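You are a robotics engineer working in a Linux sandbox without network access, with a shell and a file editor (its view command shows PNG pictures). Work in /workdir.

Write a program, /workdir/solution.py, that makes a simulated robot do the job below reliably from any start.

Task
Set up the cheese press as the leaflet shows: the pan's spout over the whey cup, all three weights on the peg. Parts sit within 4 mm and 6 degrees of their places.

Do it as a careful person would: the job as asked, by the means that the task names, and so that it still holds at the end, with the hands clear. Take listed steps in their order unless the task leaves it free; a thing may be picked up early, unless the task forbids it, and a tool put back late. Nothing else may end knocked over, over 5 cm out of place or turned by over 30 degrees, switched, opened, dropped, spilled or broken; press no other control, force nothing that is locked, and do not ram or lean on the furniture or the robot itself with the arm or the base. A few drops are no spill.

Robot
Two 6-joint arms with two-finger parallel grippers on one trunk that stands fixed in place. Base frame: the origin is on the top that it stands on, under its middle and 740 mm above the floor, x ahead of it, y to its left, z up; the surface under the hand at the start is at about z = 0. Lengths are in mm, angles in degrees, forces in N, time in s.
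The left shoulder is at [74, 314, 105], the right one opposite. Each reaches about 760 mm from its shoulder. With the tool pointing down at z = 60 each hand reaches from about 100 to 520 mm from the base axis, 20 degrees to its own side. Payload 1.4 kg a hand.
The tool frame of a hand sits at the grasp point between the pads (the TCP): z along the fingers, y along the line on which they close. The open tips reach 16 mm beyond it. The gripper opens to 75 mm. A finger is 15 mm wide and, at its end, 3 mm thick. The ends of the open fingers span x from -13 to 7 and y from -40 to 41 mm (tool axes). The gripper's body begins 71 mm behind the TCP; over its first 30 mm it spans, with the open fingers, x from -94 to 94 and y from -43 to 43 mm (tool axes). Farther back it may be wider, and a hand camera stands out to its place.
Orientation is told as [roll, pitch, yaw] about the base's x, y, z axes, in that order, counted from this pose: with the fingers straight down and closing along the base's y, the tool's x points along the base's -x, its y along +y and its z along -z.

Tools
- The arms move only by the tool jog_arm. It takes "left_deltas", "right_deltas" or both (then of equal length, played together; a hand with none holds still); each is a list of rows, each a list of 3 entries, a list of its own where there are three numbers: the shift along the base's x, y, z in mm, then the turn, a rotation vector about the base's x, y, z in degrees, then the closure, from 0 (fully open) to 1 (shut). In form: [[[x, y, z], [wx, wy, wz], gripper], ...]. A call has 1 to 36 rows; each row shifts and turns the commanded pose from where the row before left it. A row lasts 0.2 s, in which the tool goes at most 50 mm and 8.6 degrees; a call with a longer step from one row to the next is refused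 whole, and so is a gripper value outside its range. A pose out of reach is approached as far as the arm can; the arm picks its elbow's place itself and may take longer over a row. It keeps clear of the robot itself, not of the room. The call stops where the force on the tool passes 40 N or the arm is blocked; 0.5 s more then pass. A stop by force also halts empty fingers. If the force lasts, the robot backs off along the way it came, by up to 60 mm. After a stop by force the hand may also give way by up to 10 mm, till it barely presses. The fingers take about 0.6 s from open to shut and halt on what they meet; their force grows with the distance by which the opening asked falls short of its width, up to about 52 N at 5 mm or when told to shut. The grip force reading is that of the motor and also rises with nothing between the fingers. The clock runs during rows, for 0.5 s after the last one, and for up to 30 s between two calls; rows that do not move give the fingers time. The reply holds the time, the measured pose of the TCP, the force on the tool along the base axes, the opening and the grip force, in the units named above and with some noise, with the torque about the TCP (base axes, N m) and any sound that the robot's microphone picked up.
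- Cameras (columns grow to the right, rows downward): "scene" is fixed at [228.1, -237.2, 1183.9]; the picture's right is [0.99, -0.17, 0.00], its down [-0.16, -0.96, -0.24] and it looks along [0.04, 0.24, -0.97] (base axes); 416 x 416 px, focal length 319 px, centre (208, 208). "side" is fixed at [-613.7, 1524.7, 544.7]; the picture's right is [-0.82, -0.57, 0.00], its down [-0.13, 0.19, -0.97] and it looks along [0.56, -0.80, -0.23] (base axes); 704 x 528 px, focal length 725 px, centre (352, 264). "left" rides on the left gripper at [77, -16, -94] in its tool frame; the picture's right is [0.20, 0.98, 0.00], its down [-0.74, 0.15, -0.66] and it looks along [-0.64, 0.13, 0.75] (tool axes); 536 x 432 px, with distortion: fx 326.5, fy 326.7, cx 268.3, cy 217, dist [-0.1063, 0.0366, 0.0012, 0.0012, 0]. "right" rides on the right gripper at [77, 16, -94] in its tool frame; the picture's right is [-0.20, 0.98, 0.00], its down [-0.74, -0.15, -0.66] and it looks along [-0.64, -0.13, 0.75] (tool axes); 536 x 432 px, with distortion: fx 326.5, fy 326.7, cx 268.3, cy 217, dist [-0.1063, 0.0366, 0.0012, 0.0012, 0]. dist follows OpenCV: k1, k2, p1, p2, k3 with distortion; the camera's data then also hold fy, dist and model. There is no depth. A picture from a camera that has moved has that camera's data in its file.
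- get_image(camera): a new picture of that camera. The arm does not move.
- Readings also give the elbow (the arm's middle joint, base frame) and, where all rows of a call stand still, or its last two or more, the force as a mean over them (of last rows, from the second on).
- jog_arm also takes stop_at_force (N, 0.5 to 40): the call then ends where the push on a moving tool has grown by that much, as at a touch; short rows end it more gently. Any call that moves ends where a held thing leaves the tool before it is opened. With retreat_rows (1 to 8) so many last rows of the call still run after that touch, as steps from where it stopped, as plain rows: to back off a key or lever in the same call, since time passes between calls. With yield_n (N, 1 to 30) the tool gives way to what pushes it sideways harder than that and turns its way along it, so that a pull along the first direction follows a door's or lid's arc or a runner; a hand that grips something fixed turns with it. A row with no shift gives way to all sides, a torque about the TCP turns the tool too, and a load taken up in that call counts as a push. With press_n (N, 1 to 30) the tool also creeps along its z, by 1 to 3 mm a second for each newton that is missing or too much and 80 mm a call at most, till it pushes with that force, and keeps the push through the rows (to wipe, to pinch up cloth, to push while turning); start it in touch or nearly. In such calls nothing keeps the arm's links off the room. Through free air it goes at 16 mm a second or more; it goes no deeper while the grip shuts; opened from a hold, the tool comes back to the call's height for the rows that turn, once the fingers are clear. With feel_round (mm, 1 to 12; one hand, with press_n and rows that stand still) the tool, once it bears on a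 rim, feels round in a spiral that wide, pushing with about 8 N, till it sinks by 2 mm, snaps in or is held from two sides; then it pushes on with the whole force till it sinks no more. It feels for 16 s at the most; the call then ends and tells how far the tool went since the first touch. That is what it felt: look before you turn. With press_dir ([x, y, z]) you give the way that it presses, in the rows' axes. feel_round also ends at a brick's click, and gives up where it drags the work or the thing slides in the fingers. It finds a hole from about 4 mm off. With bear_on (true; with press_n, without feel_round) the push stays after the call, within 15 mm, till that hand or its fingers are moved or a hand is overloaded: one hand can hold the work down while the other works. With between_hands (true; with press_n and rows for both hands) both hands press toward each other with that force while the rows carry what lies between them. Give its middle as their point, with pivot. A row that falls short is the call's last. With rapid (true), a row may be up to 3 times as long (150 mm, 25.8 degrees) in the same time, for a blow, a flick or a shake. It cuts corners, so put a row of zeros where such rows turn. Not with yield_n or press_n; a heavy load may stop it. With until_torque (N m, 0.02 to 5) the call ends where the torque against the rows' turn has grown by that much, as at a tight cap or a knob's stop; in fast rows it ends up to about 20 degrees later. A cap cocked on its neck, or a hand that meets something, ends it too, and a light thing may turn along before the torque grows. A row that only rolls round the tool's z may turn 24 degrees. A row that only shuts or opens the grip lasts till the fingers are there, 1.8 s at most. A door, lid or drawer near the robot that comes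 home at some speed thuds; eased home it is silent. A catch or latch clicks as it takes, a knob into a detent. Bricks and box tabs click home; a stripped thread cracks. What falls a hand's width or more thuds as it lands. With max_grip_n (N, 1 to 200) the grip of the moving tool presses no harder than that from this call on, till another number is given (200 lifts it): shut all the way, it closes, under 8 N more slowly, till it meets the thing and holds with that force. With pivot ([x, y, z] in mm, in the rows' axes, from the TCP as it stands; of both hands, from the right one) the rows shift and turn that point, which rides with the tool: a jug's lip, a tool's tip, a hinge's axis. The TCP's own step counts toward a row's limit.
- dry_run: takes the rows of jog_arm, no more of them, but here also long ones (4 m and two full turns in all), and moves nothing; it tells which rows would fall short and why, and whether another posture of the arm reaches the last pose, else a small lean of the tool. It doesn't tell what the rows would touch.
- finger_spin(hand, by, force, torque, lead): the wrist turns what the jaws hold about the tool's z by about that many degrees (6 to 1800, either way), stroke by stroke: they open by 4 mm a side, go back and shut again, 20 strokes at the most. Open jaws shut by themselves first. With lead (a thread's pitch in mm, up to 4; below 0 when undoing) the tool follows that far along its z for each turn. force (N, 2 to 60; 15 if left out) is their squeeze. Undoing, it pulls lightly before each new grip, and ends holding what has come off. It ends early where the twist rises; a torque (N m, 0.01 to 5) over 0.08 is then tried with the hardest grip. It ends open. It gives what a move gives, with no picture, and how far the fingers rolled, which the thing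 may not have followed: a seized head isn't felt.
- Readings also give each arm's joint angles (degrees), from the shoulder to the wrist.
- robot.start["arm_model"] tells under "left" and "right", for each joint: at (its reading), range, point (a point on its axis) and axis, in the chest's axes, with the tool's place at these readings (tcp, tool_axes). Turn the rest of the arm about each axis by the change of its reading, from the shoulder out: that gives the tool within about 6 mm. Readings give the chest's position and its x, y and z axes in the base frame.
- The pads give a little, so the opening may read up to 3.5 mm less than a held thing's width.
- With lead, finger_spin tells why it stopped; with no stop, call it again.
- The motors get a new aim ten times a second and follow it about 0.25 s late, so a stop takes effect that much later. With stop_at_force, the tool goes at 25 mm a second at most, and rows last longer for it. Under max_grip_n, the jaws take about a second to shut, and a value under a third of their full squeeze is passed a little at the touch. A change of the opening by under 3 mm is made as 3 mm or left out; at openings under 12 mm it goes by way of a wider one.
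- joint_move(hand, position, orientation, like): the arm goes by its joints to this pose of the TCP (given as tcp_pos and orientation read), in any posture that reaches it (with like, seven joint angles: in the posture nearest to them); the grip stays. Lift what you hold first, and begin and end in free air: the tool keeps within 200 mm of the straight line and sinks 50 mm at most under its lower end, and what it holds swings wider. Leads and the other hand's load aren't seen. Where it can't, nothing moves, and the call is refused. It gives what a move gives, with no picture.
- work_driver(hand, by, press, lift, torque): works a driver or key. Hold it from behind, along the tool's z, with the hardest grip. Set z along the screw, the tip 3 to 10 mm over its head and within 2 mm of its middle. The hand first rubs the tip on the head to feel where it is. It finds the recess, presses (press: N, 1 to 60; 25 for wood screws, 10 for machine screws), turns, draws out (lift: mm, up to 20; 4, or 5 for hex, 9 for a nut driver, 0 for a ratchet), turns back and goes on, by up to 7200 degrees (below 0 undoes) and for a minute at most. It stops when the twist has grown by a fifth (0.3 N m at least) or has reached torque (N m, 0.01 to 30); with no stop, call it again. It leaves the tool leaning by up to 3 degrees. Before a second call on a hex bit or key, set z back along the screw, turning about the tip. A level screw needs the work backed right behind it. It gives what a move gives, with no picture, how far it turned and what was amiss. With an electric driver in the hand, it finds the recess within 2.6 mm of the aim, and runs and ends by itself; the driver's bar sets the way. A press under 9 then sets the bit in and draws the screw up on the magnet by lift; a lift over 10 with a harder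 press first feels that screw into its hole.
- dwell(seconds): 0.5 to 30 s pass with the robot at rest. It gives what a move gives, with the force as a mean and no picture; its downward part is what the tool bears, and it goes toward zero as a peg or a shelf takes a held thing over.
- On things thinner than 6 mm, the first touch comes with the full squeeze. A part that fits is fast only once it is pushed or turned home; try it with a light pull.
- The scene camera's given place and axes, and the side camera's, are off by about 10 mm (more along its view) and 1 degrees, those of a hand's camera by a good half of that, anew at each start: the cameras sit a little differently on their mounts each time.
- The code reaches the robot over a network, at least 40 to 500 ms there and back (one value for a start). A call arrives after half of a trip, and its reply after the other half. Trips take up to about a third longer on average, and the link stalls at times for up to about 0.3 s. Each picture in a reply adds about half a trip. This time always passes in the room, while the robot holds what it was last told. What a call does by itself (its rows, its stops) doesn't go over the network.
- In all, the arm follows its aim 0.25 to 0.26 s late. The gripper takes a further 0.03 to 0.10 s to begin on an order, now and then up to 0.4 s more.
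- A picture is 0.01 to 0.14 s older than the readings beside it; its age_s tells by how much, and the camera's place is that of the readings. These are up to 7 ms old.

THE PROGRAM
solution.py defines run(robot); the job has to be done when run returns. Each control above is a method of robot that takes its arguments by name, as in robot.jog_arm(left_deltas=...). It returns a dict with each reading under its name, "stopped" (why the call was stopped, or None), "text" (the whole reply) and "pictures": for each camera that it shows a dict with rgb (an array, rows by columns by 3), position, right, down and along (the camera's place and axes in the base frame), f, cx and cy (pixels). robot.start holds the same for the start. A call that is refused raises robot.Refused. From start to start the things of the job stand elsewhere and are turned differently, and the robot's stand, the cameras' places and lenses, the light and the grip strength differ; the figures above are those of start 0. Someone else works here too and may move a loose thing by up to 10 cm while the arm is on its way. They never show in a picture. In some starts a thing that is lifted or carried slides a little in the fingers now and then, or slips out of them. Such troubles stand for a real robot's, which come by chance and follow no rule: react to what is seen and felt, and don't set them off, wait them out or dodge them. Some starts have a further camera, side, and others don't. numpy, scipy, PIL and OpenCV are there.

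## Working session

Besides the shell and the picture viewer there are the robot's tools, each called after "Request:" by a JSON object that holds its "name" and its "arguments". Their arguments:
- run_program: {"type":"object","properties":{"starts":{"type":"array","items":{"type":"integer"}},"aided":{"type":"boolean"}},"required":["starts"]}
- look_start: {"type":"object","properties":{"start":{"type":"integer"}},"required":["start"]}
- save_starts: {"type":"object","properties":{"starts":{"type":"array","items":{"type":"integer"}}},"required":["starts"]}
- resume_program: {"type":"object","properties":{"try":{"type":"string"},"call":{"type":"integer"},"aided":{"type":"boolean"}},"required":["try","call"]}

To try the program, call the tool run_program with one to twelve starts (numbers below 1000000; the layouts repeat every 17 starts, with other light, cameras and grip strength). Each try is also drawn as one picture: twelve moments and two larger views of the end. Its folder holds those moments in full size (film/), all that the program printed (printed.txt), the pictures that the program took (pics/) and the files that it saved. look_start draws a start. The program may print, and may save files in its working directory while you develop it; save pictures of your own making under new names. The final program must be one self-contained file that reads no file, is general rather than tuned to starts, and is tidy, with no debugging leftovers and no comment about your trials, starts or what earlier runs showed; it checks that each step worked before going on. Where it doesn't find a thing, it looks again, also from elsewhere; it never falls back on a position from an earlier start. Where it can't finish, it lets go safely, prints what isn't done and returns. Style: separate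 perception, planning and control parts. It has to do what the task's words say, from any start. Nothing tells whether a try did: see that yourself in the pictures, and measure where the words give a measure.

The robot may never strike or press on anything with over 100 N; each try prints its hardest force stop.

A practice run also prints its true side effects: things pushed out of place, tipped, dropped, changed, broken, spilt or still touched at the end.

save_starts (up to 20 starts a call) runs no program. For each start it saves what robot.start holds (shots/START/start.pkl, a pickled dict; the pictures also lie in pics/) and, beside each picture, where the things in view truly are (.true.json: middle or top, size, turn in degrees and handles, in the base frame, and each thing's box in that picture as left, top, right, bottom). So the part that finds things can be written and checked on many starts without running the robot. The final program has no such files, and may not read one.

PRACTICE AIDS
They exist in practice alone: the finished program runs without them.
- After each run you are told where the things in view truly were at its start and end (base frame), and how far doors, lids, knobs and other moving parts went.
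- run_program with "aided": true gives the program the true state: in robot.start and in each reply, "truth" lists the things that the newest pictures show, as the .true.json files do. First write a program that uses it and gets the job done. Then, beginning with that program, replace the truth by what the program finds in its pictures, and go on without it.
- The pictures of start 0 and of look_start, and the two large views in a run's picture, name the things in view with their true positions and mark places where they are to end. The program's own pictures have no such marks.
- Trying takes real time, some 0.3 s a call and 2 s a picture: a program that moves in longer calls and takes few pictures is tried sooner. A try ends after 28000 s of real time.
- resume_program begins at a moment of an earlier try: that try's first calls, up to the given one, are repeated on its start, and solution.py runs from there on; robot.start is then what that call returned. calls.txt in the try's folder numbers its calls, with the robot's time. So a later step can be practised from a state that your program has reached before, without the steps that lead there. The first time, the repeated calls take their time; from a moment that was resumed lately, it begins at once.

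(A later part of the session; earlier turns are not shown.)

View /workdir/tmp/a.png

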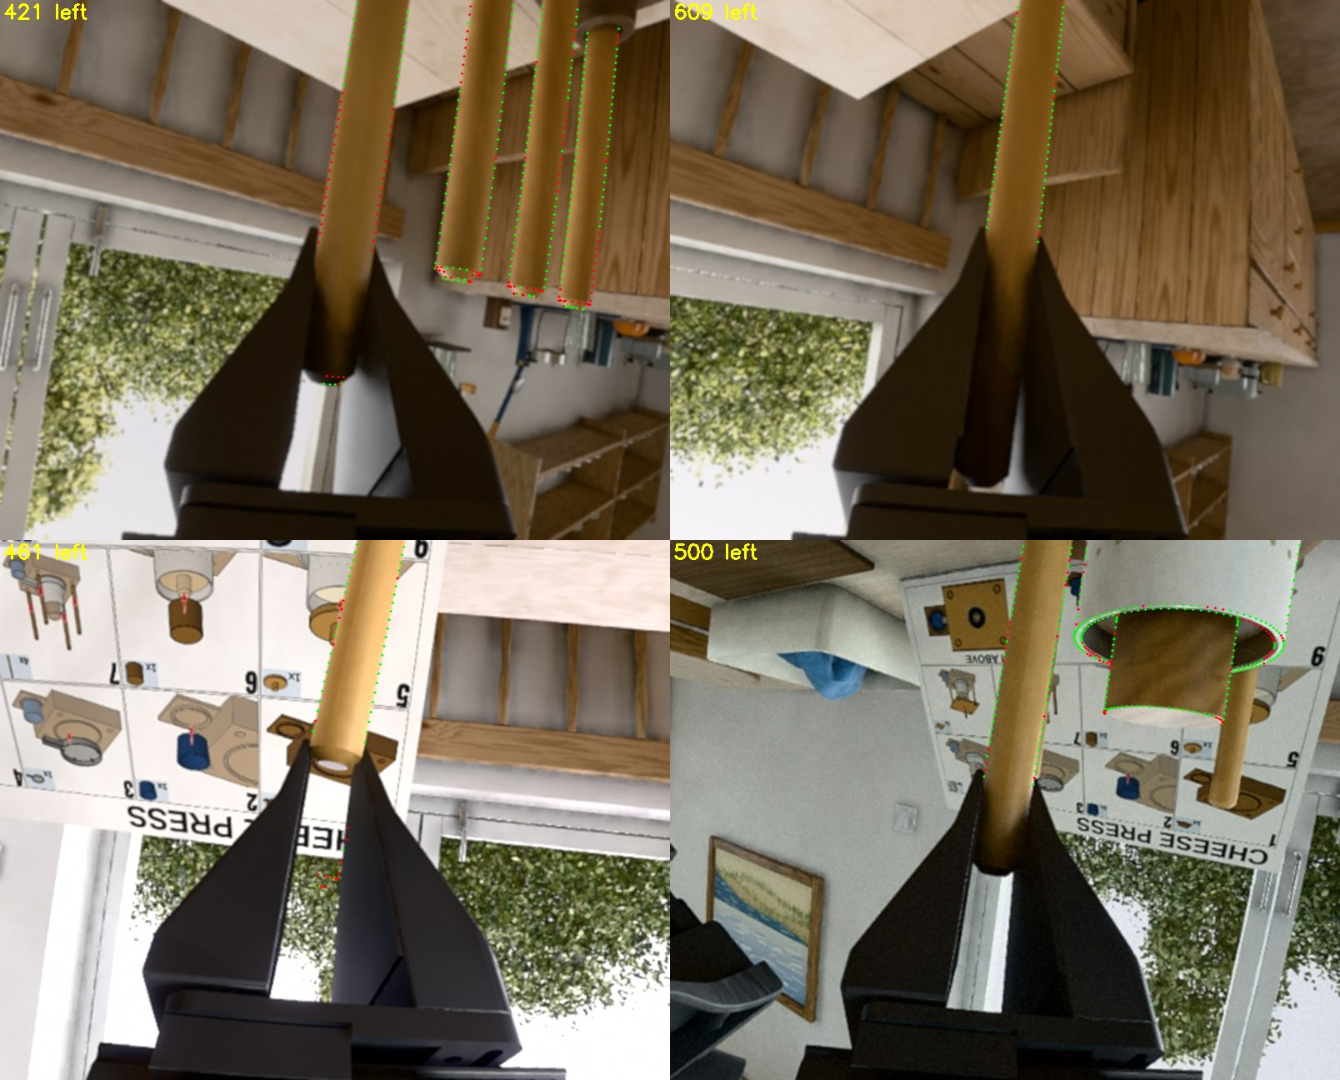

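```bash
cd /workdir && wc -l src/*.py && cat src/1_*.py src/2_*.py src/3_*.py
```

```text
   187 src/1_geometry.py
   129 src/2_parts.py
   124 src/3_robot.py
   182 src/4_picture.py
   129 src/5_belief.py
   342 src/6_sight.py
   361 src/7_planning.py
   156 src/8_control.py
   453 src/9_job.py
  2063 total
"""Sets up the cheese press: cup, pan, mould, follower, block, four posts, plate, three weights.

Perception fits outline models of the parts to the pictures and fuses the fits in one Kalman
filter, which also learns how far the arms and cameras lie from their readings. Planning picks
grasps, viewpoints and collision-free routes. Control moves the soft arms on to a pose. The job
takes the leaflet's steps in order and checks each one. Units are mm and degrees.
"""
from collections import namedtuple
from contextlib import suppress
from functools import lru_cache

import cv2
import numpy as np
from scipy.linalg import block_diag
from scipy.spatial import ConvexHull, KDTree
from scipy.spatial.transform import Rotation

# ======================================================================================
# Geometry
# ======================================================================================

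DEG = np.pi / 180
norm = np.linalg.norm


def spin(vector):
    """Rotation matrices of rotation vectors."""
    vector = np.array(vector, float)
    matrices = Rotation.from_rotvec(vector.reshape(-1, 3), degrees=True).as_matrix()
    return matrices.reshape(vector.shape[:-1] + (3, 3))


def frame(place=(0, 0, 0), axes=np.eye(3)):
    place, axes = np.asarray(place, float), np.asarray(axes, float)
    out = np.zeros(np.broadcast_shapes(place.shape[:-1], axes.shape[:-2]) + (4, 4))
    out[..., :3, :3], out[..., :3, 3], out[..., 3, 3] = axes, place, 1
    return out


def shift(x=0, y=0, z=0):
    return frame(np.stack(np.broadcast_arrays(x, y, z), -1))


def turn(axis, angle):
    """Frames turned about the axis 'x', 'y' or 'z'."""
    angle = np.asarray(angle, float) * DEG
    i, j = {'x': (1, 2), 'y': (2, 0), 'z': (0, 1)}[axis]
    out = np.tile(np.eye(4), angle.shape + (1, 1))
    out[..., i, i] = out[..., j, j] = np.cos(angle)
    out[..., j, i], out[..., i, j] = np.sin(angle), -np.sin(angle)
    return out


def inverse(pose):
    axes = np.swapaxes(pose[..., :3, :3], -1, -2)
    return frame(-(axes @ pose[..., :3, 3:])[..., 0], axes)


def carry(pose, points):
    """Points (n x 3) of a frame, told in the frame's parent."""
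    return points @ np.swapaxes(pose[..., :3, :3], -1, -2) + pose[..., None, :3, 3]


def from_twist(twist):
    """The frame of a twist: three shifts, then a rotation vector."""
    return frame(twist[..., :3], spin(twist[..., 3:]))


def to_twist(pose):
    return np.r_[pose[:3, 3], Rotation.from_matrix(pose[:3, :3]).as_rotvec(degrees=True)]


def adjoint(pose):
    """Maps a small twist of a frame to the same motion told in the frame's parent."""
    axes, out = pose[:3, :3], np.zeros((6, 6))
    out[:3, :3] = out[3:, 3:] = axes
    out[:3, 3:] = np.cross(pose[:3, 3], axes.T).T * DEG
    return out


def tilt(pose):
    return np.arccos(np.clip(pose[..., 2, 2], -1, 1)) / DEG


def bearing(vector):
    return np.arctan2(vector[..., 1], vector[..., 0]) / DEG


def mesh(*ranges):
    """All combinations of the ranges, one to a row."""
    return np.stack(np.meshgrid(*ranges, indexing='ij'), -1).reshape(-1, len(ranges)).astype(float)


def ring(radius, z, count, x=0, y=0):
    angle = (np.arange(count) + .5) * 2 * np.pi / count
    return np.c_[x + radius * np.cos(angle), y + radius * np.sin(angle), np.full(count, z)]


def rod(start, end, radius):
    """Balls (x, y, z, radius) that fill a rod."""
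    count = int(norm(np.subtract(end, start)) / radius) + 2
    return np.c_[np.linspace(start, end, count), np.full(count, radius)]


def between(low, high, start, step):
    """The part (enter, leave) of each ray start + t * step that lies between two bounds."""
    step = np.where(np.abs(step) < 1e-9, 1e-9, step)
    a, b = (low - start) / step, (high - start) / step
    return np.minimum(a, b), np.maximum(a, b)


class Hull:
    """A convex solid."""

    def __init__(self, corners):
        self.corners = np.array(corners, float)
        planes = np.unique(ConvexHull(self.corners).equations.round(5), axis=0)
        self.normals, self.offsets = planes[:, :3], planes[:, 3]

    def distance(self, points):
        return (points @ self.normals.T + self.offsets).max(-1)

    def blocks(self, eye, points, grow):
        height = self.normals @ eye + self.offsets - grow
        rate = (points - eye) @ self.normals.T
        crossing = -height / np.where(np.abs(rate) < 1e-9, 1e-9, rate)
        enter = np.where(rate <= -1e-9, crossing, 0).max(1)
        leave = np.where(rate > -1e-9, crossing, 1).min(1)
        return np.maximum(enter, 0) < np.minimum(leave, 1)


class Box(Hull):
    def __init__(self, xs, ys, zs):
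        super().__init__(mesh(xs, ys, zs))
        self.middle, self.half = self.corners.mean(0), np.ptp(self.corners, axis=0) / 2

    def distance(self, points):
        beyond = np.abs(points - self.middle) - self.half
        return norm(np.maximum(beyond, 0), axis=-1) + np.minimum(beyond.max(-1), 0)

    def balls(self):
        radius = self.half.min()
        points = mesh(*(np.linspace(-h, h, int(h / 10 + 1.9)) for h in self.half - radius))
        return np.c_[points + self.middle, np.full(len(points), radius)]


class Tube:
    """An upright cylinder, hollow if it has a bore."""

    def __init__(self, radius, low, high, bore=0, x=0, y=0):
        self.radius, self.low, self.high, self.bore = radius, low, high, bore
        self.axis = np.array([x, y], float)
        self.corners = np.array([(x + radius * a, y + radius * b, z)
                                 for a, b in ((1, 0), (0, 1), (-1, 0), (0, -1)) for z in (low, high)])

    def distance(self, points):
        r = np.hypot(points[..., 0] - self.axis[0], points[..., 1] - self.axis[1])
        across = np.maximum(r - self.radius, self.bore - r) if self.bore else r - self.radius
        along = np.maximum(self.low - points[..., 2], points[..., 2] - self.high)
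        outside = np.hypot(np.maximum(across, 0), np.maximum(along, 0))
        return outside + np.minimum(np.maximum(across, along), 0)

    def balls(self):
        if self.radius < 13:
            inset = min(self.radius, (self.high - self.low) / 2)
            return rod((*self.axis, self.low + inset), (*self.axis, self.high - inset), self.radius)
        levels = np.linspace(self.low, self.high, int((self.high - self.low) / 30 + 1.8))
        points = np.concatenate([ring(self.radius, z, int(self.radius / 2.5), *self.axis) for z in levels])
        return np.c_[points, np.zeros(len(points))]

    def blocks(self, eye, points, grow):
        step, start = points - eye, eye[:2] - self.axis
        enter, leave = between(self.low - grow, self.high + grow, eye[2], step[:, 2])
        square = (step[:, :2] ** 2).sum(1) + 1e-9
        nearest = -(step[:, :2] @ start) / square
        miss = start @ start - nearest ** 2 * square

        def chord(radius):
            return np.sqrt(np.maximum(radius ** 2 - miss, 0) / square)

        outer = chord(self.radius + grow)
        enter = np.maximum(np.maximum(enter, 0), nearest - outer)
        leave = np.minimum(np.minimum(leave, 1), nearest + outer)
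        inner = chord(self.bore - grow) if self.bore else 0
        return (enter < leave) & ((enter < nearest - inner) | (leave > nearest + inner))


# ======================================================================================
# The parts of the press, each in its own frame: origin in the middle of its foot, z up
# ======================================================================================

Rim = namedtuple('Rim', 'radius z x y', defaults=(0, 0))
Wall = namedtuple('Wall', 'radius low high x y flare', defaults=(0, 0, 0))


def loop(xs, ys, z):
    """The four sides of a level rectangle."""
    corners = [(xs[i], ys[j], z) for i, j in ((0, 0), (1, 0), (1, 1), (0, 1), (0, 0))]
    return list(zip(corners, corners[1:]))


def box_lines(xs, ys, zs):
    uprights = [((x, y, zs[0]), (x, y, zs[1])) for x in xs for y in ys]
    return loop(xs, ys, zs[0]) + loop(xs, ys, zs[1]) + uprights


class Shape:
    """Solids that hide and collide, and the edges that show in a picture."""

    def __init__(self, solids, rims=(), walls=(), lines=()):
        self.solids, self.rims, self.walls, self.lines = solids, rims, walls, list(lines)
        corners = np.concatenate([s.corners for s in solids] or [np.reshape(self.lines, (-1, 3))])
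        self.middle, self.half = (corners.min(0) + corners.max(0)) / 2, np.ptp(corners, axis=0) / 2
        self.reach = norm(corners - self.middle, axis=1).max()

    def distance(self, points):
        return np.min([solid.distance(points) for solid in self.solids], axis=0)

    def balls(self):
        return np.concatenate([solid.balls() for solid in self.solids])

    def outline(self, eye, step):
        """Points about a step apart on the edges as seen from the eye, and the edges' directions."""
        points, directions, lines = [], [], list(self.lines)
        for radius, z, x, y in self.rims:
            spokes = ring(1, 0, max(8, int(2 * np.pi * radius / step)))
            points.append(spokes * radius + (x, y, z))
            directions.append(np.cross((0, 0, 1), spokes))
        for radius, low, high, x, y, flare in self.walls:
            toward = eye[:2] - (x, y)
            cosine = (radius + flare * (eye[2] - low) / (high - low)) / (norm(toward) + 1e-9)
            for angle in bearing(toward) * DEG + np.arccos(np.clip(cosine, -1, 1)) * np.array([-1, 1]):
                lines.append([(x + r * np.cos(angle), y + r * np.sin(angle), z)
                              for r, z in ((radius, low), (radius + flare, high))])
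        for start, end in np.array(lines, float):
            along, length = end - start, norm(end - start)
            seen = norm(np.cross(along, start - eye)) / norm(start - eye)
            count = int(seen / step + .7)
            points.append(start + along * (np.arange(count)[:, None] + .5) / max(count, 1))
            directions.append(np.tile(along / length, (count, 1)))
        return np.concatenate(points), np.concatenate(directions)


def spout_lines():
    sides = [((59, s * y, z), (111, s * y, z - 1)) for s in (-1, 1) for y, z in ((11.2, 16), (8.2, 16), (11.2, 4))]
    return sides + [((111, s * 11.2, 3), (111, s * 11.2, 15)) for s in (-1, 1)] + [((111, -11, 3), (111, 11, 3))]


HOLES = mesh((-72, 72), (-62, 62))
CUP_SEAT = 128

# period: the turn after which a part looks the same (0 if round). spots: points by their colours.
# A grip pinches at a height, aside of the axis (on a wall) or across it, with the tool leaning.
Kind = namedtuple('Kind', 'name shape period spots rest mass grip', defaults=(0, None))
Grip = namedtuple('Grip', 'width opening force heights leans aside headings',
                  defaults=((0,), tuple(range(0, 360, 10))))

BASE = Kind('base', Shape(
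    [Box((-95, 95), (-85, 85), (0, 50)), Box((95, 168), (-40, 40), (0, 6)),
     Tube(65, 50, 52.8, 60), Tube(32, 6, 10.3, 26.4, CUP_SEAT)],
    rims=[Rim(8.2, 50, *hole) for hole in HOLES]
    + [Rim(59.9, 52.8), Rim(65.4, 52.8), Rim(65.2, 50), Rim(26.4, 10.3, CUP_SEAT), Rim(32, 10.3, CUP_SEAT)],
    lines=box_lines((-95, 95), (-85, 85), (0, 50)) + loop((95, 168), (-40, 40), 6) + loop((95, 168), (-40, 40), 0)),
    360, {'wood': np.r_[ring(76, 50, 12), ring(40, 50, 4)]}, 0)
CUP = Kind('whey cup', Shape(
    [Tube(24.4, 0, 20, 22), Tube(26.2, 20, 38, 23.5), Tube(27.9, 38, 40, 24.8), Tube(24, 0, 3)],
    rims=[Rim(27.9, 40), Rim(24.8, 40), Rim(24.4, 0)], walls=[Wall(24.4, 0, 40, flare=3.5)]),
    0, {'blue': ring(18, 40, 10)}, 7, .03, Grip(55, 75, 14, (32,), (0, 10, 20, 30, 40)))
PAN = Kind('drip pan', Shape(
    [Tube(58.5, 0, 20, 55.3), Tube(58, 0, 6), Box((57, 111), (-11.2, 11.2), (4, 15))],
    rims=[Rim(58.5, 20), Rim(55.3, 20), Rim(58.5, 0)], walls=[Wall(58.5, 0, 20)], lines=spout_lines()),
    360, {'steel': np.r_[ring(42, 15, 10), ring(15, 15, 4)]}, 7, .1,
    Grip(3, 24, 60, (24,), (0, 10, 20, 30, 40), (-56.9, 56.9), tuple(range(30, 360, 60))))
SPOUT = Shape(PAN.shape.solids, lines=spout_lines())
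MOULD = Kind('cheese mould', Shape(
    [Tube(44, 0, 80, 40.8), Tube(41, 0, 55)],
    rims=[Rim(44, 80), Rim(40.8, 80), Rim(44, 0)], walls=[Wall(44, 0, 80)]),
    0, {'pale': np.r_[ring(36, 80, 10), ring(25, 25, 6)], 'curd': ring(20, 58, 8)}, 7, .3,
    Grip(3, 26, 60, (71,), (0, 10, 20, 30, 40), (-42.4, 42.4)))
FOLLOWER = Kind('follower', Shape(
    [Tube(39, 1, 11), Tube(11, 11, 34), Tube(8, 34, 37)],
    rims=[Rim(39, 1.2), Rim(39, 11), Rim(11, 11.5), Rim(11, 34), Rim(8.1, 37)],
    walls=[Wall(39, 1, 11), Wall(11, 12, 34)]),
    0, {'wood': np.r_[ring(31, 11, 10), ring(10, 20, 3)]}, 7, .04, Grip(22, 44, 40, (30,), (0, 10, 20, 30, 40, 50)))
BLOCK = Kind('pusher block', Shape(
    [Tube(26, 0, 44.5)], rims=[Rim(26, .6), Rim(26, 44)], walls=[Wall(26, .6, 44)]),
    0, {'wood': np.r_[ring(18, 45, 8), ring(15, 12, 5)]}, 7, .06, Grip(52, 75, 40, (29,), (0, 10, 20, 30, 40, 50)))
POST = Kind('guide post', Shape(
    [Tube(8, 3, 182), Tube(5, 0, 185)],
    rims=[Rim(8, 182), Rim(5, 185), Rim(8, 3), Rim(5, 0)], walls=[Wall(8, 3, 182)]),
    0, {'wood': np.linspace((0, 0, 40), (0, 0, 178), 14)}, 8, .025, Grip(16, 44, 60, (125, 140, 155), (20, 30, 40, 50)))
PLATE = Kind('pressing plate', Shape(
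    [Box((-95, 95), (-80, 80), (0, 13.6)), Tube(7.8, 13, 102), Tube(5, 102, 105)],
    rims=[Rim(10.2, 13.6, *hole) for hole in HOLES] + [Rim(7.8, 13.6), Rim(7.8, 102), Rim(5, 105)],
    walls=[Wall(7.8, 14, 102)], lines=box_lines((-95, 95), (-80, 80), (0, 13.6))),
    180, {'wood': np.r_[ring(72, 14, 12), ring(35, 14, 4)]}, 8, .28, Grip(16, 50, 60, (70, 85), (30, 40, 45, 50, 55)))
WEIGHT = Kind('weight', Shape(
    [Tube(27, 1, 25, 11), Tube(26, 25, 26, 10.7), Tube(12, 0, 24, 8.8)],
    rims=[Rim(27, 1), Rim(26, 26), Rim(10.7, 26)], walls=[Wall(27, 1, 25)]),
    0, {'iron': np.r_[ring(19, 26, 10), ring(15, 8, 4)]}, 7, .41,
    Grip(54, 75, 60, (21,), (0, 10, 20, 30, 35, 40, 45, 50)))

SOCKETS = np.arange(4) * 55.


def rack(xs, filled):
    """A row of sockets on a board, with or without posts in them."""
    solids = [Tube(15.7, 0, 24, 8.5, x) for x in xs] + [Tube(8, 0, 185, x=x) for x in xs if filled]
    rims = [Rim(r, z, x) for x in xs for r, z in ((15.7, 0), (15.7, 24), (8, 24)) + ((8, 183),) * filled]
    walls = [Wall(r, low, high, x) for x in xs for r, low, high in ((15.7, 0, 24),) + ((8, 24, 182),) * filled]
    return Shape(solids, rims, walls)


RACK = Kind('rack of posts', rack(SOCKETS, True), 360, {**POST.spots, 'dark': ring(14, 3, 8)}, 8)


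# ======================================================================================
# The robot's build
# ======================================================================================

JOINT_AXES = 'zyyyxz'
JOINT_ORIGINS = ((0, 0, 0), (20, 0, 0), (0, 0, 264), (-60, 0, 245), (0, 0, 74), (0, 0, 0))
JOINT_ZERO = np.array([0, 0, 0, 0, 90, 0])
JOINT_LOW = np.array([-148, -88, 28, -88, 20, -118])
JOINT_HIGH = np.array([148, 118, 175, 88, 160, 118])
TCP = np.array([44.1, 0, 166.3])
LINK_MASSES = ((1, (0, 0, 132), 1.47), (2, (-50, 0, 120), .98), (3, (0, 0, 55), .47),
               (4, (0, 0, 35), .4), (5, (5, 0, 90), .6))
FINGERS_DOWN = turn('y', 180)
OPENING = 75
FINGER_FRONT = 7.3
FINGER_SECTIONS = ((13.5, -3.8, 2.7), (.7, -15.3, 4.9), (-13.9, -29, 7.4), (-32, -50, 14.9),
                   (-51, -88, 22.7), (-68, -88, 22.7))


class Kinematics:
    """One arm as drawn. Side is 1 for the left and -1 for the right."""

    def __init__(self, side):
        self.side = side
        self.shoulder = np.array([60., 300 * side, 105])
        self.signs = np.array([-side, 1, 1, 1, -side, -side])

    def links(self, joints):
        """The frames of the six links and of the tool."""
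        angles, pose, out = self.signs * (joints - JOINT_ZERO), frame(self.shoulder), []
        for i, (axis, origin) in enumerate(zip(JOINT_AXES, JOINT_ORIGINS)):
            pose = pose @ frame(origin) @ turn(axis, angles[..., i])
            out.append(pose)
        return out + [pose @ frame(TCP)]

    def tool(self, joints):
        return self.links(joints)[-1]

    def solve(self, tool):
        """Joint angles for tool poses, elbow up; NaN where the arm is too short."""
        wrist = tool[..., :3, 3] - tool[..., :3, :3] @ TCP - self.shoulder
        swing = bearing(wrist)
        axes = turn('z', -swing) @ tool
        pitch = np.arctan2(axes[..., 0, 2], axes[..., 2, 2])
        pitch = np.where(pitch < -1, pitch + 2 * np.pi, pitch)
        out = np.hypot(wrist[..., 0], wrist[..., 1]) - 20 - 74 * np.sin(pitch)
        up = wrist[..., 2] - 74 * np.cos(pitch)
        upper, fore = 264, np.hypot(60, 245)
        cosine = (out ** 2 + up ** 2 - upper ** 2 - fore ** 2) / (2 * upper * fore)
        bend = np.arccos(np.where(np.abs(cosine) > .995, np.nan, cosine))
        lift = np.arctan2(out, up) - np.arctan2(fore * np.sin(bend), upper + fore * np.cos(bend))
        elbow = bend + np.arctan2(60, 245)
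        angles = [swing * DEG, lift, elbow, pitch - lift - elbow,
                  -np.arcsin(np.clip(axes[..., 1, 2], -1, 1)), np.arctan2(axes[..., 1, 0], axes[..., 1, 1])]
        return np.stack(angles, -1) / DEG * self.signs + JOINT_ZERO

    def screws(self, joints):
        """The twist of the tool, told at the base's origin, for one degree of each joint."""
        links = self.links(joints)
        columns = [adjoint(link)[:, 3 + 'xyz'.index(axis)] for link, axis in zip(links, JOINT_AXES)]
        return np.array(columns).T * self.signs

    def torques(self, joints, masses):
        """Torque of gravity (N m) on the joints from masses (link, place, kg)."""
        links, screws, out = self.links(joints), self.screws(joints), np.zeros(6)
        for link, place, mass in masses:
            x, y, _ = carry(links[link], np.array([place], float))[0]
            rise = screws[2] / DEG + screws[3] * y - screws[4] * x
            out[:link + 1] -= rise[:link + 1] * mass * 9.81e-3
        return out


def finger_point(side, width, x, thickness, z):
    return x, side * (width / 2 + thickness), z


def finger_outline(width):
    """The edges of both fingers that the hand's own camera sees against the room."""
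    chains = (((FINGER_FRONT, 0, 13), (FINGER_FRONT, 2.7, 13), (FINGER_FRONT, 7.4, -13.9),
               (FINGER_FRONT, 22.7, -51), (FINGER_FRONT, 22.7, -58)),
              ((-3.8, 0, 13), (-15.3, 0, .7), (-34, 1.3, -19.5)))
    return Shape([], lines=[(finger_point(side, width, *a), finger_point(side, width, *b))
                            for side in (-1, 1) for chain in chains for a, b in zip(chain, chain[1:])])


@lru_cache(64)
def gripper_solids(width):
    """The gripper in the tool frame, as far as it hides things."""
    solids = [Box((-12, 10), (-64, 64), (-72, -58)), Box((-90, -68), (-64, 64), (-72, -58)),
              Box((-90, 10), (-43, 43), (-101, -71)), Tube(32, -200, -101, x=-44)]
    for side in (-1, 1):
        for sections in (FINGER_SECTIONS[:3], FINGER_SECTIONS[2:]):
            solids.append(Hull([finger_point(side, width, x, t, z) for z, back, thickness in sections
                                for x in (back, FINGER_FRONT) for t in (0, thickness)]))
    return solids


@lru_cache(64)
def finger_balls(width):
    """Balls that fill both fingers, in the tool frame."""
    levels, backs, thicknesses = np.array(FINGER_SECTIONS[::-1]).T
    balls = []
    for z in (13, 8, 2, -5, -13, -22, -33, -45, -58):
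        radius, back = np.interp(z, levels, thicknesses) / 2, np.interp(z, levels, backs)
        count = int((FINGER_FRONT - back) / max(6, 2 * radius)) + 2
        for x in np.linspace(back + radius / 2, FINGER_FRONT - radius / 2, count):
            balls += [(*finger_point(side, width, x, radius, z), radius) for side in (-1, 1)]
    return np.array(balls)


def palm_balls(camera):
    """Balls that fill the gripper's body, its camera and the camera's stalk, in the tool frame."""
    housing = camera[:3, 3] - 10 * camera[:3, 2]
    body = np.c_[mesh((-76, -52, -28, -4), (-29, 0, 29), (-88,)), np.full(12, 18)]
    return np.r_[rod((-1, -56, -68), (-1, 56, -68), 11), rod((-79, -56, -68), (-79, 56, -68), 11), body,
                 rod((-44, 0, -115), (-44, 0, -185), 36), [(*housing, 21)], rod(housing, (-10, 0, -125), 13)]


FINGER_BALLS = len(finger_balls(0))
LINK_BALLS = ((1, rod((0, 0, 50), (0, 0, 264), 45)), (2, rod((-50, 0, 50), (-60, 0, 245), 42)),
              (3, rod((0, 0, 10), (0, 0, 74), 42)))
LINK_SOLIDS = ((1, Tube(45, -45, 305)), (2, Tube(45, -20, 285, x=-55)), (3, Tube(42, -35, 110)))
```

```bash
cd /workdir && cat src/4_*.py src/5_*.py
```

```text
# ======================================================================================
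# Perception: fitting an outline to one picture
# ======================================================================================

WAYS = 8
EDGE_CONTRAST = 5.
EDGE_NOISE = .7
SWELL = .3
SLACKS = (1, 2, 4, 8)
Fit = namedtuple('Fit', 'pose information quality points')


class Picture:
    """One picture, with its lens and maps of its edges."""

    def __init__(self, data):
        self.image = cv2.GaussianBlur(np.asarray(data['rgb'], np.float32), (0, 0), .7)
        self.size = np.array(self.image.shape[1::-1])
        self.focal = np.array([data['f'], data.get('fy', data['f'])], float)
        self.centre = np.array([data['cx'], data['cy']], float)
        self.lens = np.array(data.get('dist', np.zeros(5)), float)
        axes = np.array([data['right'], data['down'], data['along']]).T
        self.told_pose = frame(data['position'], Rotation.from_matrix(axes).as_matrix())
        self.free = np.ones(self.image.shape[:2], np.float32)
        self.maps = {}

    def project(self, points):
        depth = np.maximum(points[..., 2], 1)
        x, y = points[..., 0] / depth, points[..., 1] / depth
        square = np.minimum(x * x + y * y, 2)
        k1, k2, p1, p2, k3 = self.lens
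        radial = 1 + square * (k1 + square * (k2 + square * k3))
        return np.stack([x * radial + 2 * p1 * x * y + p2 * (square + 2 * x * x),
                         y * radial + 2 * p2 * x * y + p1 * (square + 2 * y * y)], -1) * self.focal + self.centre

    def normals(self, points, directions):
        """The pixels of edge points and the unit normals of their edges."""
        pixels = self.project(points)
        along = self.project(points + .1 * directions) - pixels
        return pixels, along[..., ::-1] * (1, -1) / (norm(along, axis=-1, keepdims=True) + 1e-12)

    def holds(self, pixels, border=3):
        return ((pixels > border) & (pixels < self.size - 1 - border)).all(-1)

    def mask(self, solids, eye):
        """Blanks what the solids hide; eye is the camera's pose in their frame."""
        pixels = mesh(range(2, self.size[1], 4), range(2, self.size[0], 4))[:, ::-1]
        matrix = np.array([[self.focal[0], 0, self.centre[0]], [0, self.focal[1], self.centre[1]], [0, 0, 1]])
        rays = cv2.undistortPoints(pixels[:, None].copy(), matrix, self.lens)[:, 0]
        far = carry(eye, np.c_[rays, np.ones(len(rays))] * 400)
        hidden = np.any([solid.blocks(eye[:3, 3], far, 1.5) for solid in solids], axis=0)
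        coarse = 1 - hidden.reshape(len(range(2, self.size[1], 4)), -1).astype(np.float32)
        self.free, self.maps = cv2.resize(coarse, tuple(self.size)), {}

    def edge_maps(self, slack):
        """For each way of a normal, how much edge lies within the slack, less what is usual there."""
        if not self.maps:
            dx, dy = (cv2.Scharr(self.image, cv2.CV_32F, *order) / 32 for order in ((1, 0), (0, 1)))
            a, b, c = (dx * dx).mean(2), (dx * dy).mean(2), (dy * dy).mean(2)
            power = (a + c) / 2 + np.hypot((a - c) / 2, b)
            way = np.arctan2(2 * b, a - c) / 2
            x, y = np.meshgrid(*(np.arange(n, dtype=np.float32) for n in self.size))
            beside = [cv2.remap(power, x + s * np.cos(way), y + s * np.sin(way), cv2.INTER_LINEAR) for s in (-1, 1)]
            strength = (power >= np.maximum(*beside)) * power / (power + EDGE_CONTRAST ** 2) * self.free
            self.maps[0] = [strength * np.cos(way - np.float32(i * np.pi / WAYS)) ** 16 for i in range(WAYS)]
        if slack not in self.maps:
            disc = cv2.getStructuringElement(cv2.MORPH_ELLIPSE, (max(3, slack + 1),) * 2)
            near = [cv2.GaussianBlur(cv2.dilate(m, disc), (0, 0), .3 + .45 * slack) for m in self.maps[0]]
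            self.maps[slack] = np.array([m - cv2.blur(m, (12 + 5 * slack | 1,) * 2) for m in near])
        return self.maps[slack]

    def edge_score(self, pixels, normals, slack):
        """How well each set of edge points lies on edges of the picture."""
        way = np.rint(np.arctan2(normals[..., 1], normals[..., 0]) * WAYS / np.pi).astype(int) % WAYS
        x, y = np.moveaxis(np.clip(np.rint(pixels), 0, self.size - 1).astype(int), -1, 0)
        return (self.edge_maps(slack)[way, y, x] * self.holds(pixels, 0)).mean(-1)

    def nearest_edges(self, pixels, normals, reach):
        """The distance to the edge along each normal, and how clear that edge is (0 to 1)."""
        steps = np.arange(-reach - 1, reach + 1.1, .5)
        at = pixels[:, None] + steps[:, None] * normals[:, None]
        left, middle, right = (cv2.remap(self.image, (at + aside * normals[:, None, ::-1] * (1, -1)).astype(np.float32),
                                         None, cv2.INTER_CUBIC, borderMode=cv2.BORDER_REPLICATE) for aside in (-1, 0, 1))
        profile = (left + middle + right) / 3
        slope = np.sqrt(((profile[:, 2:] - profile[:, :-2]) ** 2).mean(2))
        square = np.maximum(slope ** 2 - ((left - right)[:, 1:-1] ** 2).mean(2), 0)[:, 1:-1]
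        before, here, after, steps = slope[:, :-2], slope[:, 1:-1], slope[:, 2:], steps[2:-2]
        merit = ((here >= before) & (here > after)) * square ** .25 * np.exp(-(steps / reach) ** 2)
        best = np.arange(len(pixels)), merit.argmax(1)
        before, here, after = before[best], here[best], after[best]
        offset = steps[best[1]] + .25 * (before - after) / np.minimum(before - 2 * here + after, -1e-6)
        clear = (merit[best] > 0) * square[best] / (here ** 2 + (.7 * EDGE_CONTRAST) ** 2)
        return np.where(clear > 0, offset, 0), clear


def hidden(eye, points, blockers):
    """Which points the blockers (pose, solids, growth) hide from the eye."""
    out = np.zeros(len(points), bool)
    ends = points + (eye - points) / norm(eye - points, axis=1, keepdims=True)
    for pose, solids, grow in blockers:
        back = inverse(pose)
        local_eye, local = carry(back, eye[None])[0], carry(back, ends)
        for solid in solids:
            out |= solid.blocks(local_eye, local, grow)
    return out


class Tracker:
    """Fits one shape to one picture. All poses, also the blockers', are told from the camera."""

    def __init__(self, picture, shape, blockers=()):
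        self.picture, self.shape, self.blockers = picture, shape, list(blockers)

    def visible(self, pose):
        """The visible edge points and their directions, in the shape's frame."""
        pixel = max(norm(carry(pose, self.shape.middle[None])), 100) / self.picture.focal[0]
        step = np.clip(self.shape.reach / 10, 2 * pixel, 4 * pixel)
        points, directions = self.shape.outline(inverse(pose)[:3, 3], step)
        seen = carry(pose, points)
        keep = self.picture.holds(self.picture.project(seen)) & (seen[:, 2] > 20)
        keep[keep] = ~hidden(np.zeros(3), seen[keep], [(pose, self.shape.solids, -.3)] + self.blockers)
        return points[keep], directions[keep]

    def linearise(self, pose, points, directions):
        """Pixels, normals, and how far each point moves along its normal for a twist of the shape."""
        pixels, normals = self.picture.normals(carry(pose, points), directions @ pose[:3, :3].T)
        moved = self.picture.project(carry(pose @ from_twist(.01 * np.eye(6)), points))
        return pixels, normals, ((moved - pixels) * normals).sum(-1).T / .01

    def search(self, pose, doubt, random):
        """The pose within the doubt (a covariance) at which most edges match, coarse to fine."""
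        points, directions = self.visible(pose)
        if len(points) < 10:
            return pose
        some = np.unique(np.linspace(0, len(points) - 1, 160).astype(int))
        points, directions = points[some], directions[some]
        _, normals, rates = self.linearise(pose, points, directions)
        root = np.linalg.cholesky(doubt + 1e-8 * np.eye(6))
        _, spread, turned = np.linalg.svd(rates @ root / np.sqrt(len(points)), full_matrices=False)
        if spread[0] < .6:
            return pose
        basis = root @ turned.T
        start = next((s for s in SLACKS if np.prod(np.maximum(2 * spread / s, 1)) < 250), SLACKS[-1])
        best, width = np.zeros((1, 6)), np.where(spread > start / 3, 1.4, 0)
        for slack in [start] + [s for s in SLACKS[::-1] if s <= start] + [1]:
            count = 1500 if len(best) == 1 else 500
            tries = np.r_[best, best[np.arange(count) % len(best)] + width * random.normal(size=(count, 6))]
            pixels = self.picture.project(carry(pose @ from_twist(tries @ basis.T), points))
            score = self.picture.edge_score(pixels, normals, slack) - .003 * (tries ** 2).sum(1)
            best = tries[np.argsort(-score)[:4 + 3 * slack]]
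            width = np.minimum(.45 * slack / (spread + 1e-9), .6)
        return pose @ from_twist(basis @ best[0])

    def refine(self, pose, expected, doubt):
        """Robust least squares on the nearest edges, held to the expected pose by its doubt.

        A seventh unknown lets the whole outline swell or shrink, as blur and shading make it do.
        """
        prior, swell = np.linalg.inv(block_diag(doubt + 1e-8 * np.eye(6), SWELL ** 2)), 0
        for round_, reach in enumerate((3, 2.5, 2, 1.5, 1.5)):
            if round_ in (0, 2):
                points, directions = self.visible(pose)
                if len(points) < 10:
                    return Fit(expected, np.zeros((6, 6)), 0, len(points))
            pixels, normals, rates = self.linearise(pose, points, directions)
            outward = np.sign(((pixels - pixels.mean(0)) * normals).sum(1, keepdims=True))
            offset, clear = self.picture.nearest_edges(pixels + swell * outward * normals, normals, reach)
            rates, weight = np.c_[rates, outward], clear / (1 + (offset / (.45 * reach)) ** 2) ** 2 / EDGE_NOISE ** 2
            data = rates.T @ (rates * weight[:, None])
            pull = rates.T @ (weight * offset) - prior @ np.r_[to_twist(inverse(expected) @ pose), swell]
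            step = np.linalg.solve(data + prior, pull)
            pose, swell = pose @ from_twist(step[:6]), swell + step[6]
        information = data[:6, :6] - np.outer(data[6, :6], data[6, :6]) / (data + prior)[6, 6]
        return Fit(pose, information, np.mean(clear / (1 + (offset / .9) ** 4)), len(points))

    def fit(self, expected, doubt, random):
        """The best of a few searches; the wider the doubt, the more of them."""
        count = 1 + 2 * (np.trace(doubt[:3, :3]) > 15 ** 2)
        fits = [self.refine(self.search(expected, doubt, random), expected, doubt) for _ in range(count)]
        return max(fits, key=lambda fit: fit.quality * np.sqrt(fit.points))


# ======================================================================================
# Perception: one filter for the errors of arms and cameras and for the poses of the parts
# ======================================================================================

JOINT_OFFSET = 2.5
JOINT_DRIFT = np.array([.12, .12, .12, .2, .2, .2])
JOINT_GIVE = np.array([0, .15, .15, .5, .4, .4])


def variance(*sigmas):
    return np.diag(np.square(np.hstack(sigmas).astype(float)))


class Belief:
    """The joint covariance of all members; each member keeps its own estimate."""

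    def __init__(self):
        self.doubt, self.members = np.zeros((0, 0)), []

    def enrol(self, member, doubt):
        member.span = slice(len(self.doubt), len(self.doubt) + len(doubt))
        self.doubt = np.pad(self.doubt, (0, len(doubt)))
        self.doubt[member.span, member.span] = doubt
        self.members.append(member)

    def fade(self, span, kept, fresh):
        """Keeps a share of what is known of some states and adds fresh doubt."""
        self.doubt[span] *= kept
        self.doubt[:, span] *= kept
        self.doubt[span, span] += fresh

    def relative(self, thing, viewer):
        """The pose of a thing from a viewer, and the rates of its own twist by the states."""
        pose, count = thing.pose(), len(self.doubt)
        return inverse(viewer.pose()) @ pose, adjoint(inverse(pose)) @ (thing.rates(count) - viewer.rates(count))

    def expect(self, thing, viewer, noise):
        pose, rates = self.relative(thing, viewer)
        return pose, rates @ self.doubt @ rates.T + noise

    def absorb(self, thing, viewer, fit, noise):
        """Iterated update from a fit that was made under the doubt that expect() gave."""
        done = np.zeros(len(self.doubt))
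        for _ in range(3):
            pose, rates = self.relative(thing, viewer)
            shared = self.doubt @ rates.T
            total = rates @ shared + noise
            step = shared @ np.linalg.solve(total, to_twist(inverse(pose) @ fit.pose) + rates @ done) - done
            for member in self.members:
                member.nudge(step[member.span])
            done += step
        self.doubt -= shared @ fit.information @ np.linalg.solve(np.eye(6) + total @ fit.information, shared.T)
        self.doubt = (self.doubt + self.doubt.T) / 2


class Body:
    """Something with a pose on a parent: a camera, a part, a piece of furniture."""

    def __init__(self, belief, parent, local, doubt):
        self.belief, self.parent, self.local = belief, parent, local
        belief.enrol(self, doubt)

    def pose(self):
        return self.parent.pose() @ self.local if self.parent else self.local

    def rates(self, count):
        out = self.parent.rates(count) if self.parent else np.zeros((6, count))
        out[:, self.span] += adjoint(self.pose())
        return out

    def nudge(self, twist):
        self.local = self.local @ from_twist(twist)

    def put(self, parent, pose, doubt):
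        """Starts afresh from this pose in the base frame, riding on the parent."""
        self.parent, self.local = parent, inverse(parent.pose()) @ pose if parent else pose
        self.belief.fade(self.span, 0, doubt)

    def loosen(self, doubt):
        self.belief.fade(self.span, 1, doubt)


class Limb:
    """Where an arm truly is: its readings plus offsets, a wandering rest, and give under load."""

    def __init__(self, belief, side, tool, camera):
        self.belief, self.kinematics = belief, Kinematics(side)
        self.readings, self.width, self.load = self.kinematics.solve(tool), OPENING, ()
        self.errors = np.array([np.zeros(6), np.zeros(6), JOINT_GIVE])
        belief.enrol(self, variance([JOINT_OFFSET] * 6, JOINT_DRIFT, .7 * JOINT_GIVE))
        self.told_mount = inverse(tool) @ camera
        self.camera = Body(belief, self, self.told_mount, variance([5.5] * 3, [.55] * 3))
        self.calibrated, self.cached = False, None

    def torques(self, joints):
        return self.kinematics.torques(joints, LINK_MASSES + self.load)

    def error(self, joints):
        return self.errors[0] + self.errors[1] + self.errors[2] * self.torques(joints)

    def joints(self):
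        return self.readings + self.error(self.readings)

    def pose(self):
        if self.cached is None:
            self.cached = self.kinematics.tool(self.joints())
        return self.cached

    def rates(self, count):
        screws, out = self.kinematics.screws(self.joints()), np.zeros((6, count))
        out[:, self.span] = np.c_[screws, screws, screws * self.torques(self.readings)]
        return out

    def nudge(self, step):
        self.errors, self.cached = self.errors + step.reshape(3, 6), None

    def read(self, tool):
        """Takes a new reading of the tool's pose."""
        readings = self.kinematics.solve(tool)
        kept = np.exp(-norm(readings - self.readings) / 60)
        self.belief.fade(slice(self.span.start + 6, self.span.start + 12), kept, (1 - kept ** 2) * variance(JOINT_DRIFT))
        self.errors[1] *= kept
        self.readings, self.cached = readings, None

    def blockers(self):
        links = self.kinematics.links(self.joints())
        return [(links[-1], gripper_solids(self.width), 1.5)] + [(links[i], [s], 0) for i, s in LINK_SOLIDS]
```

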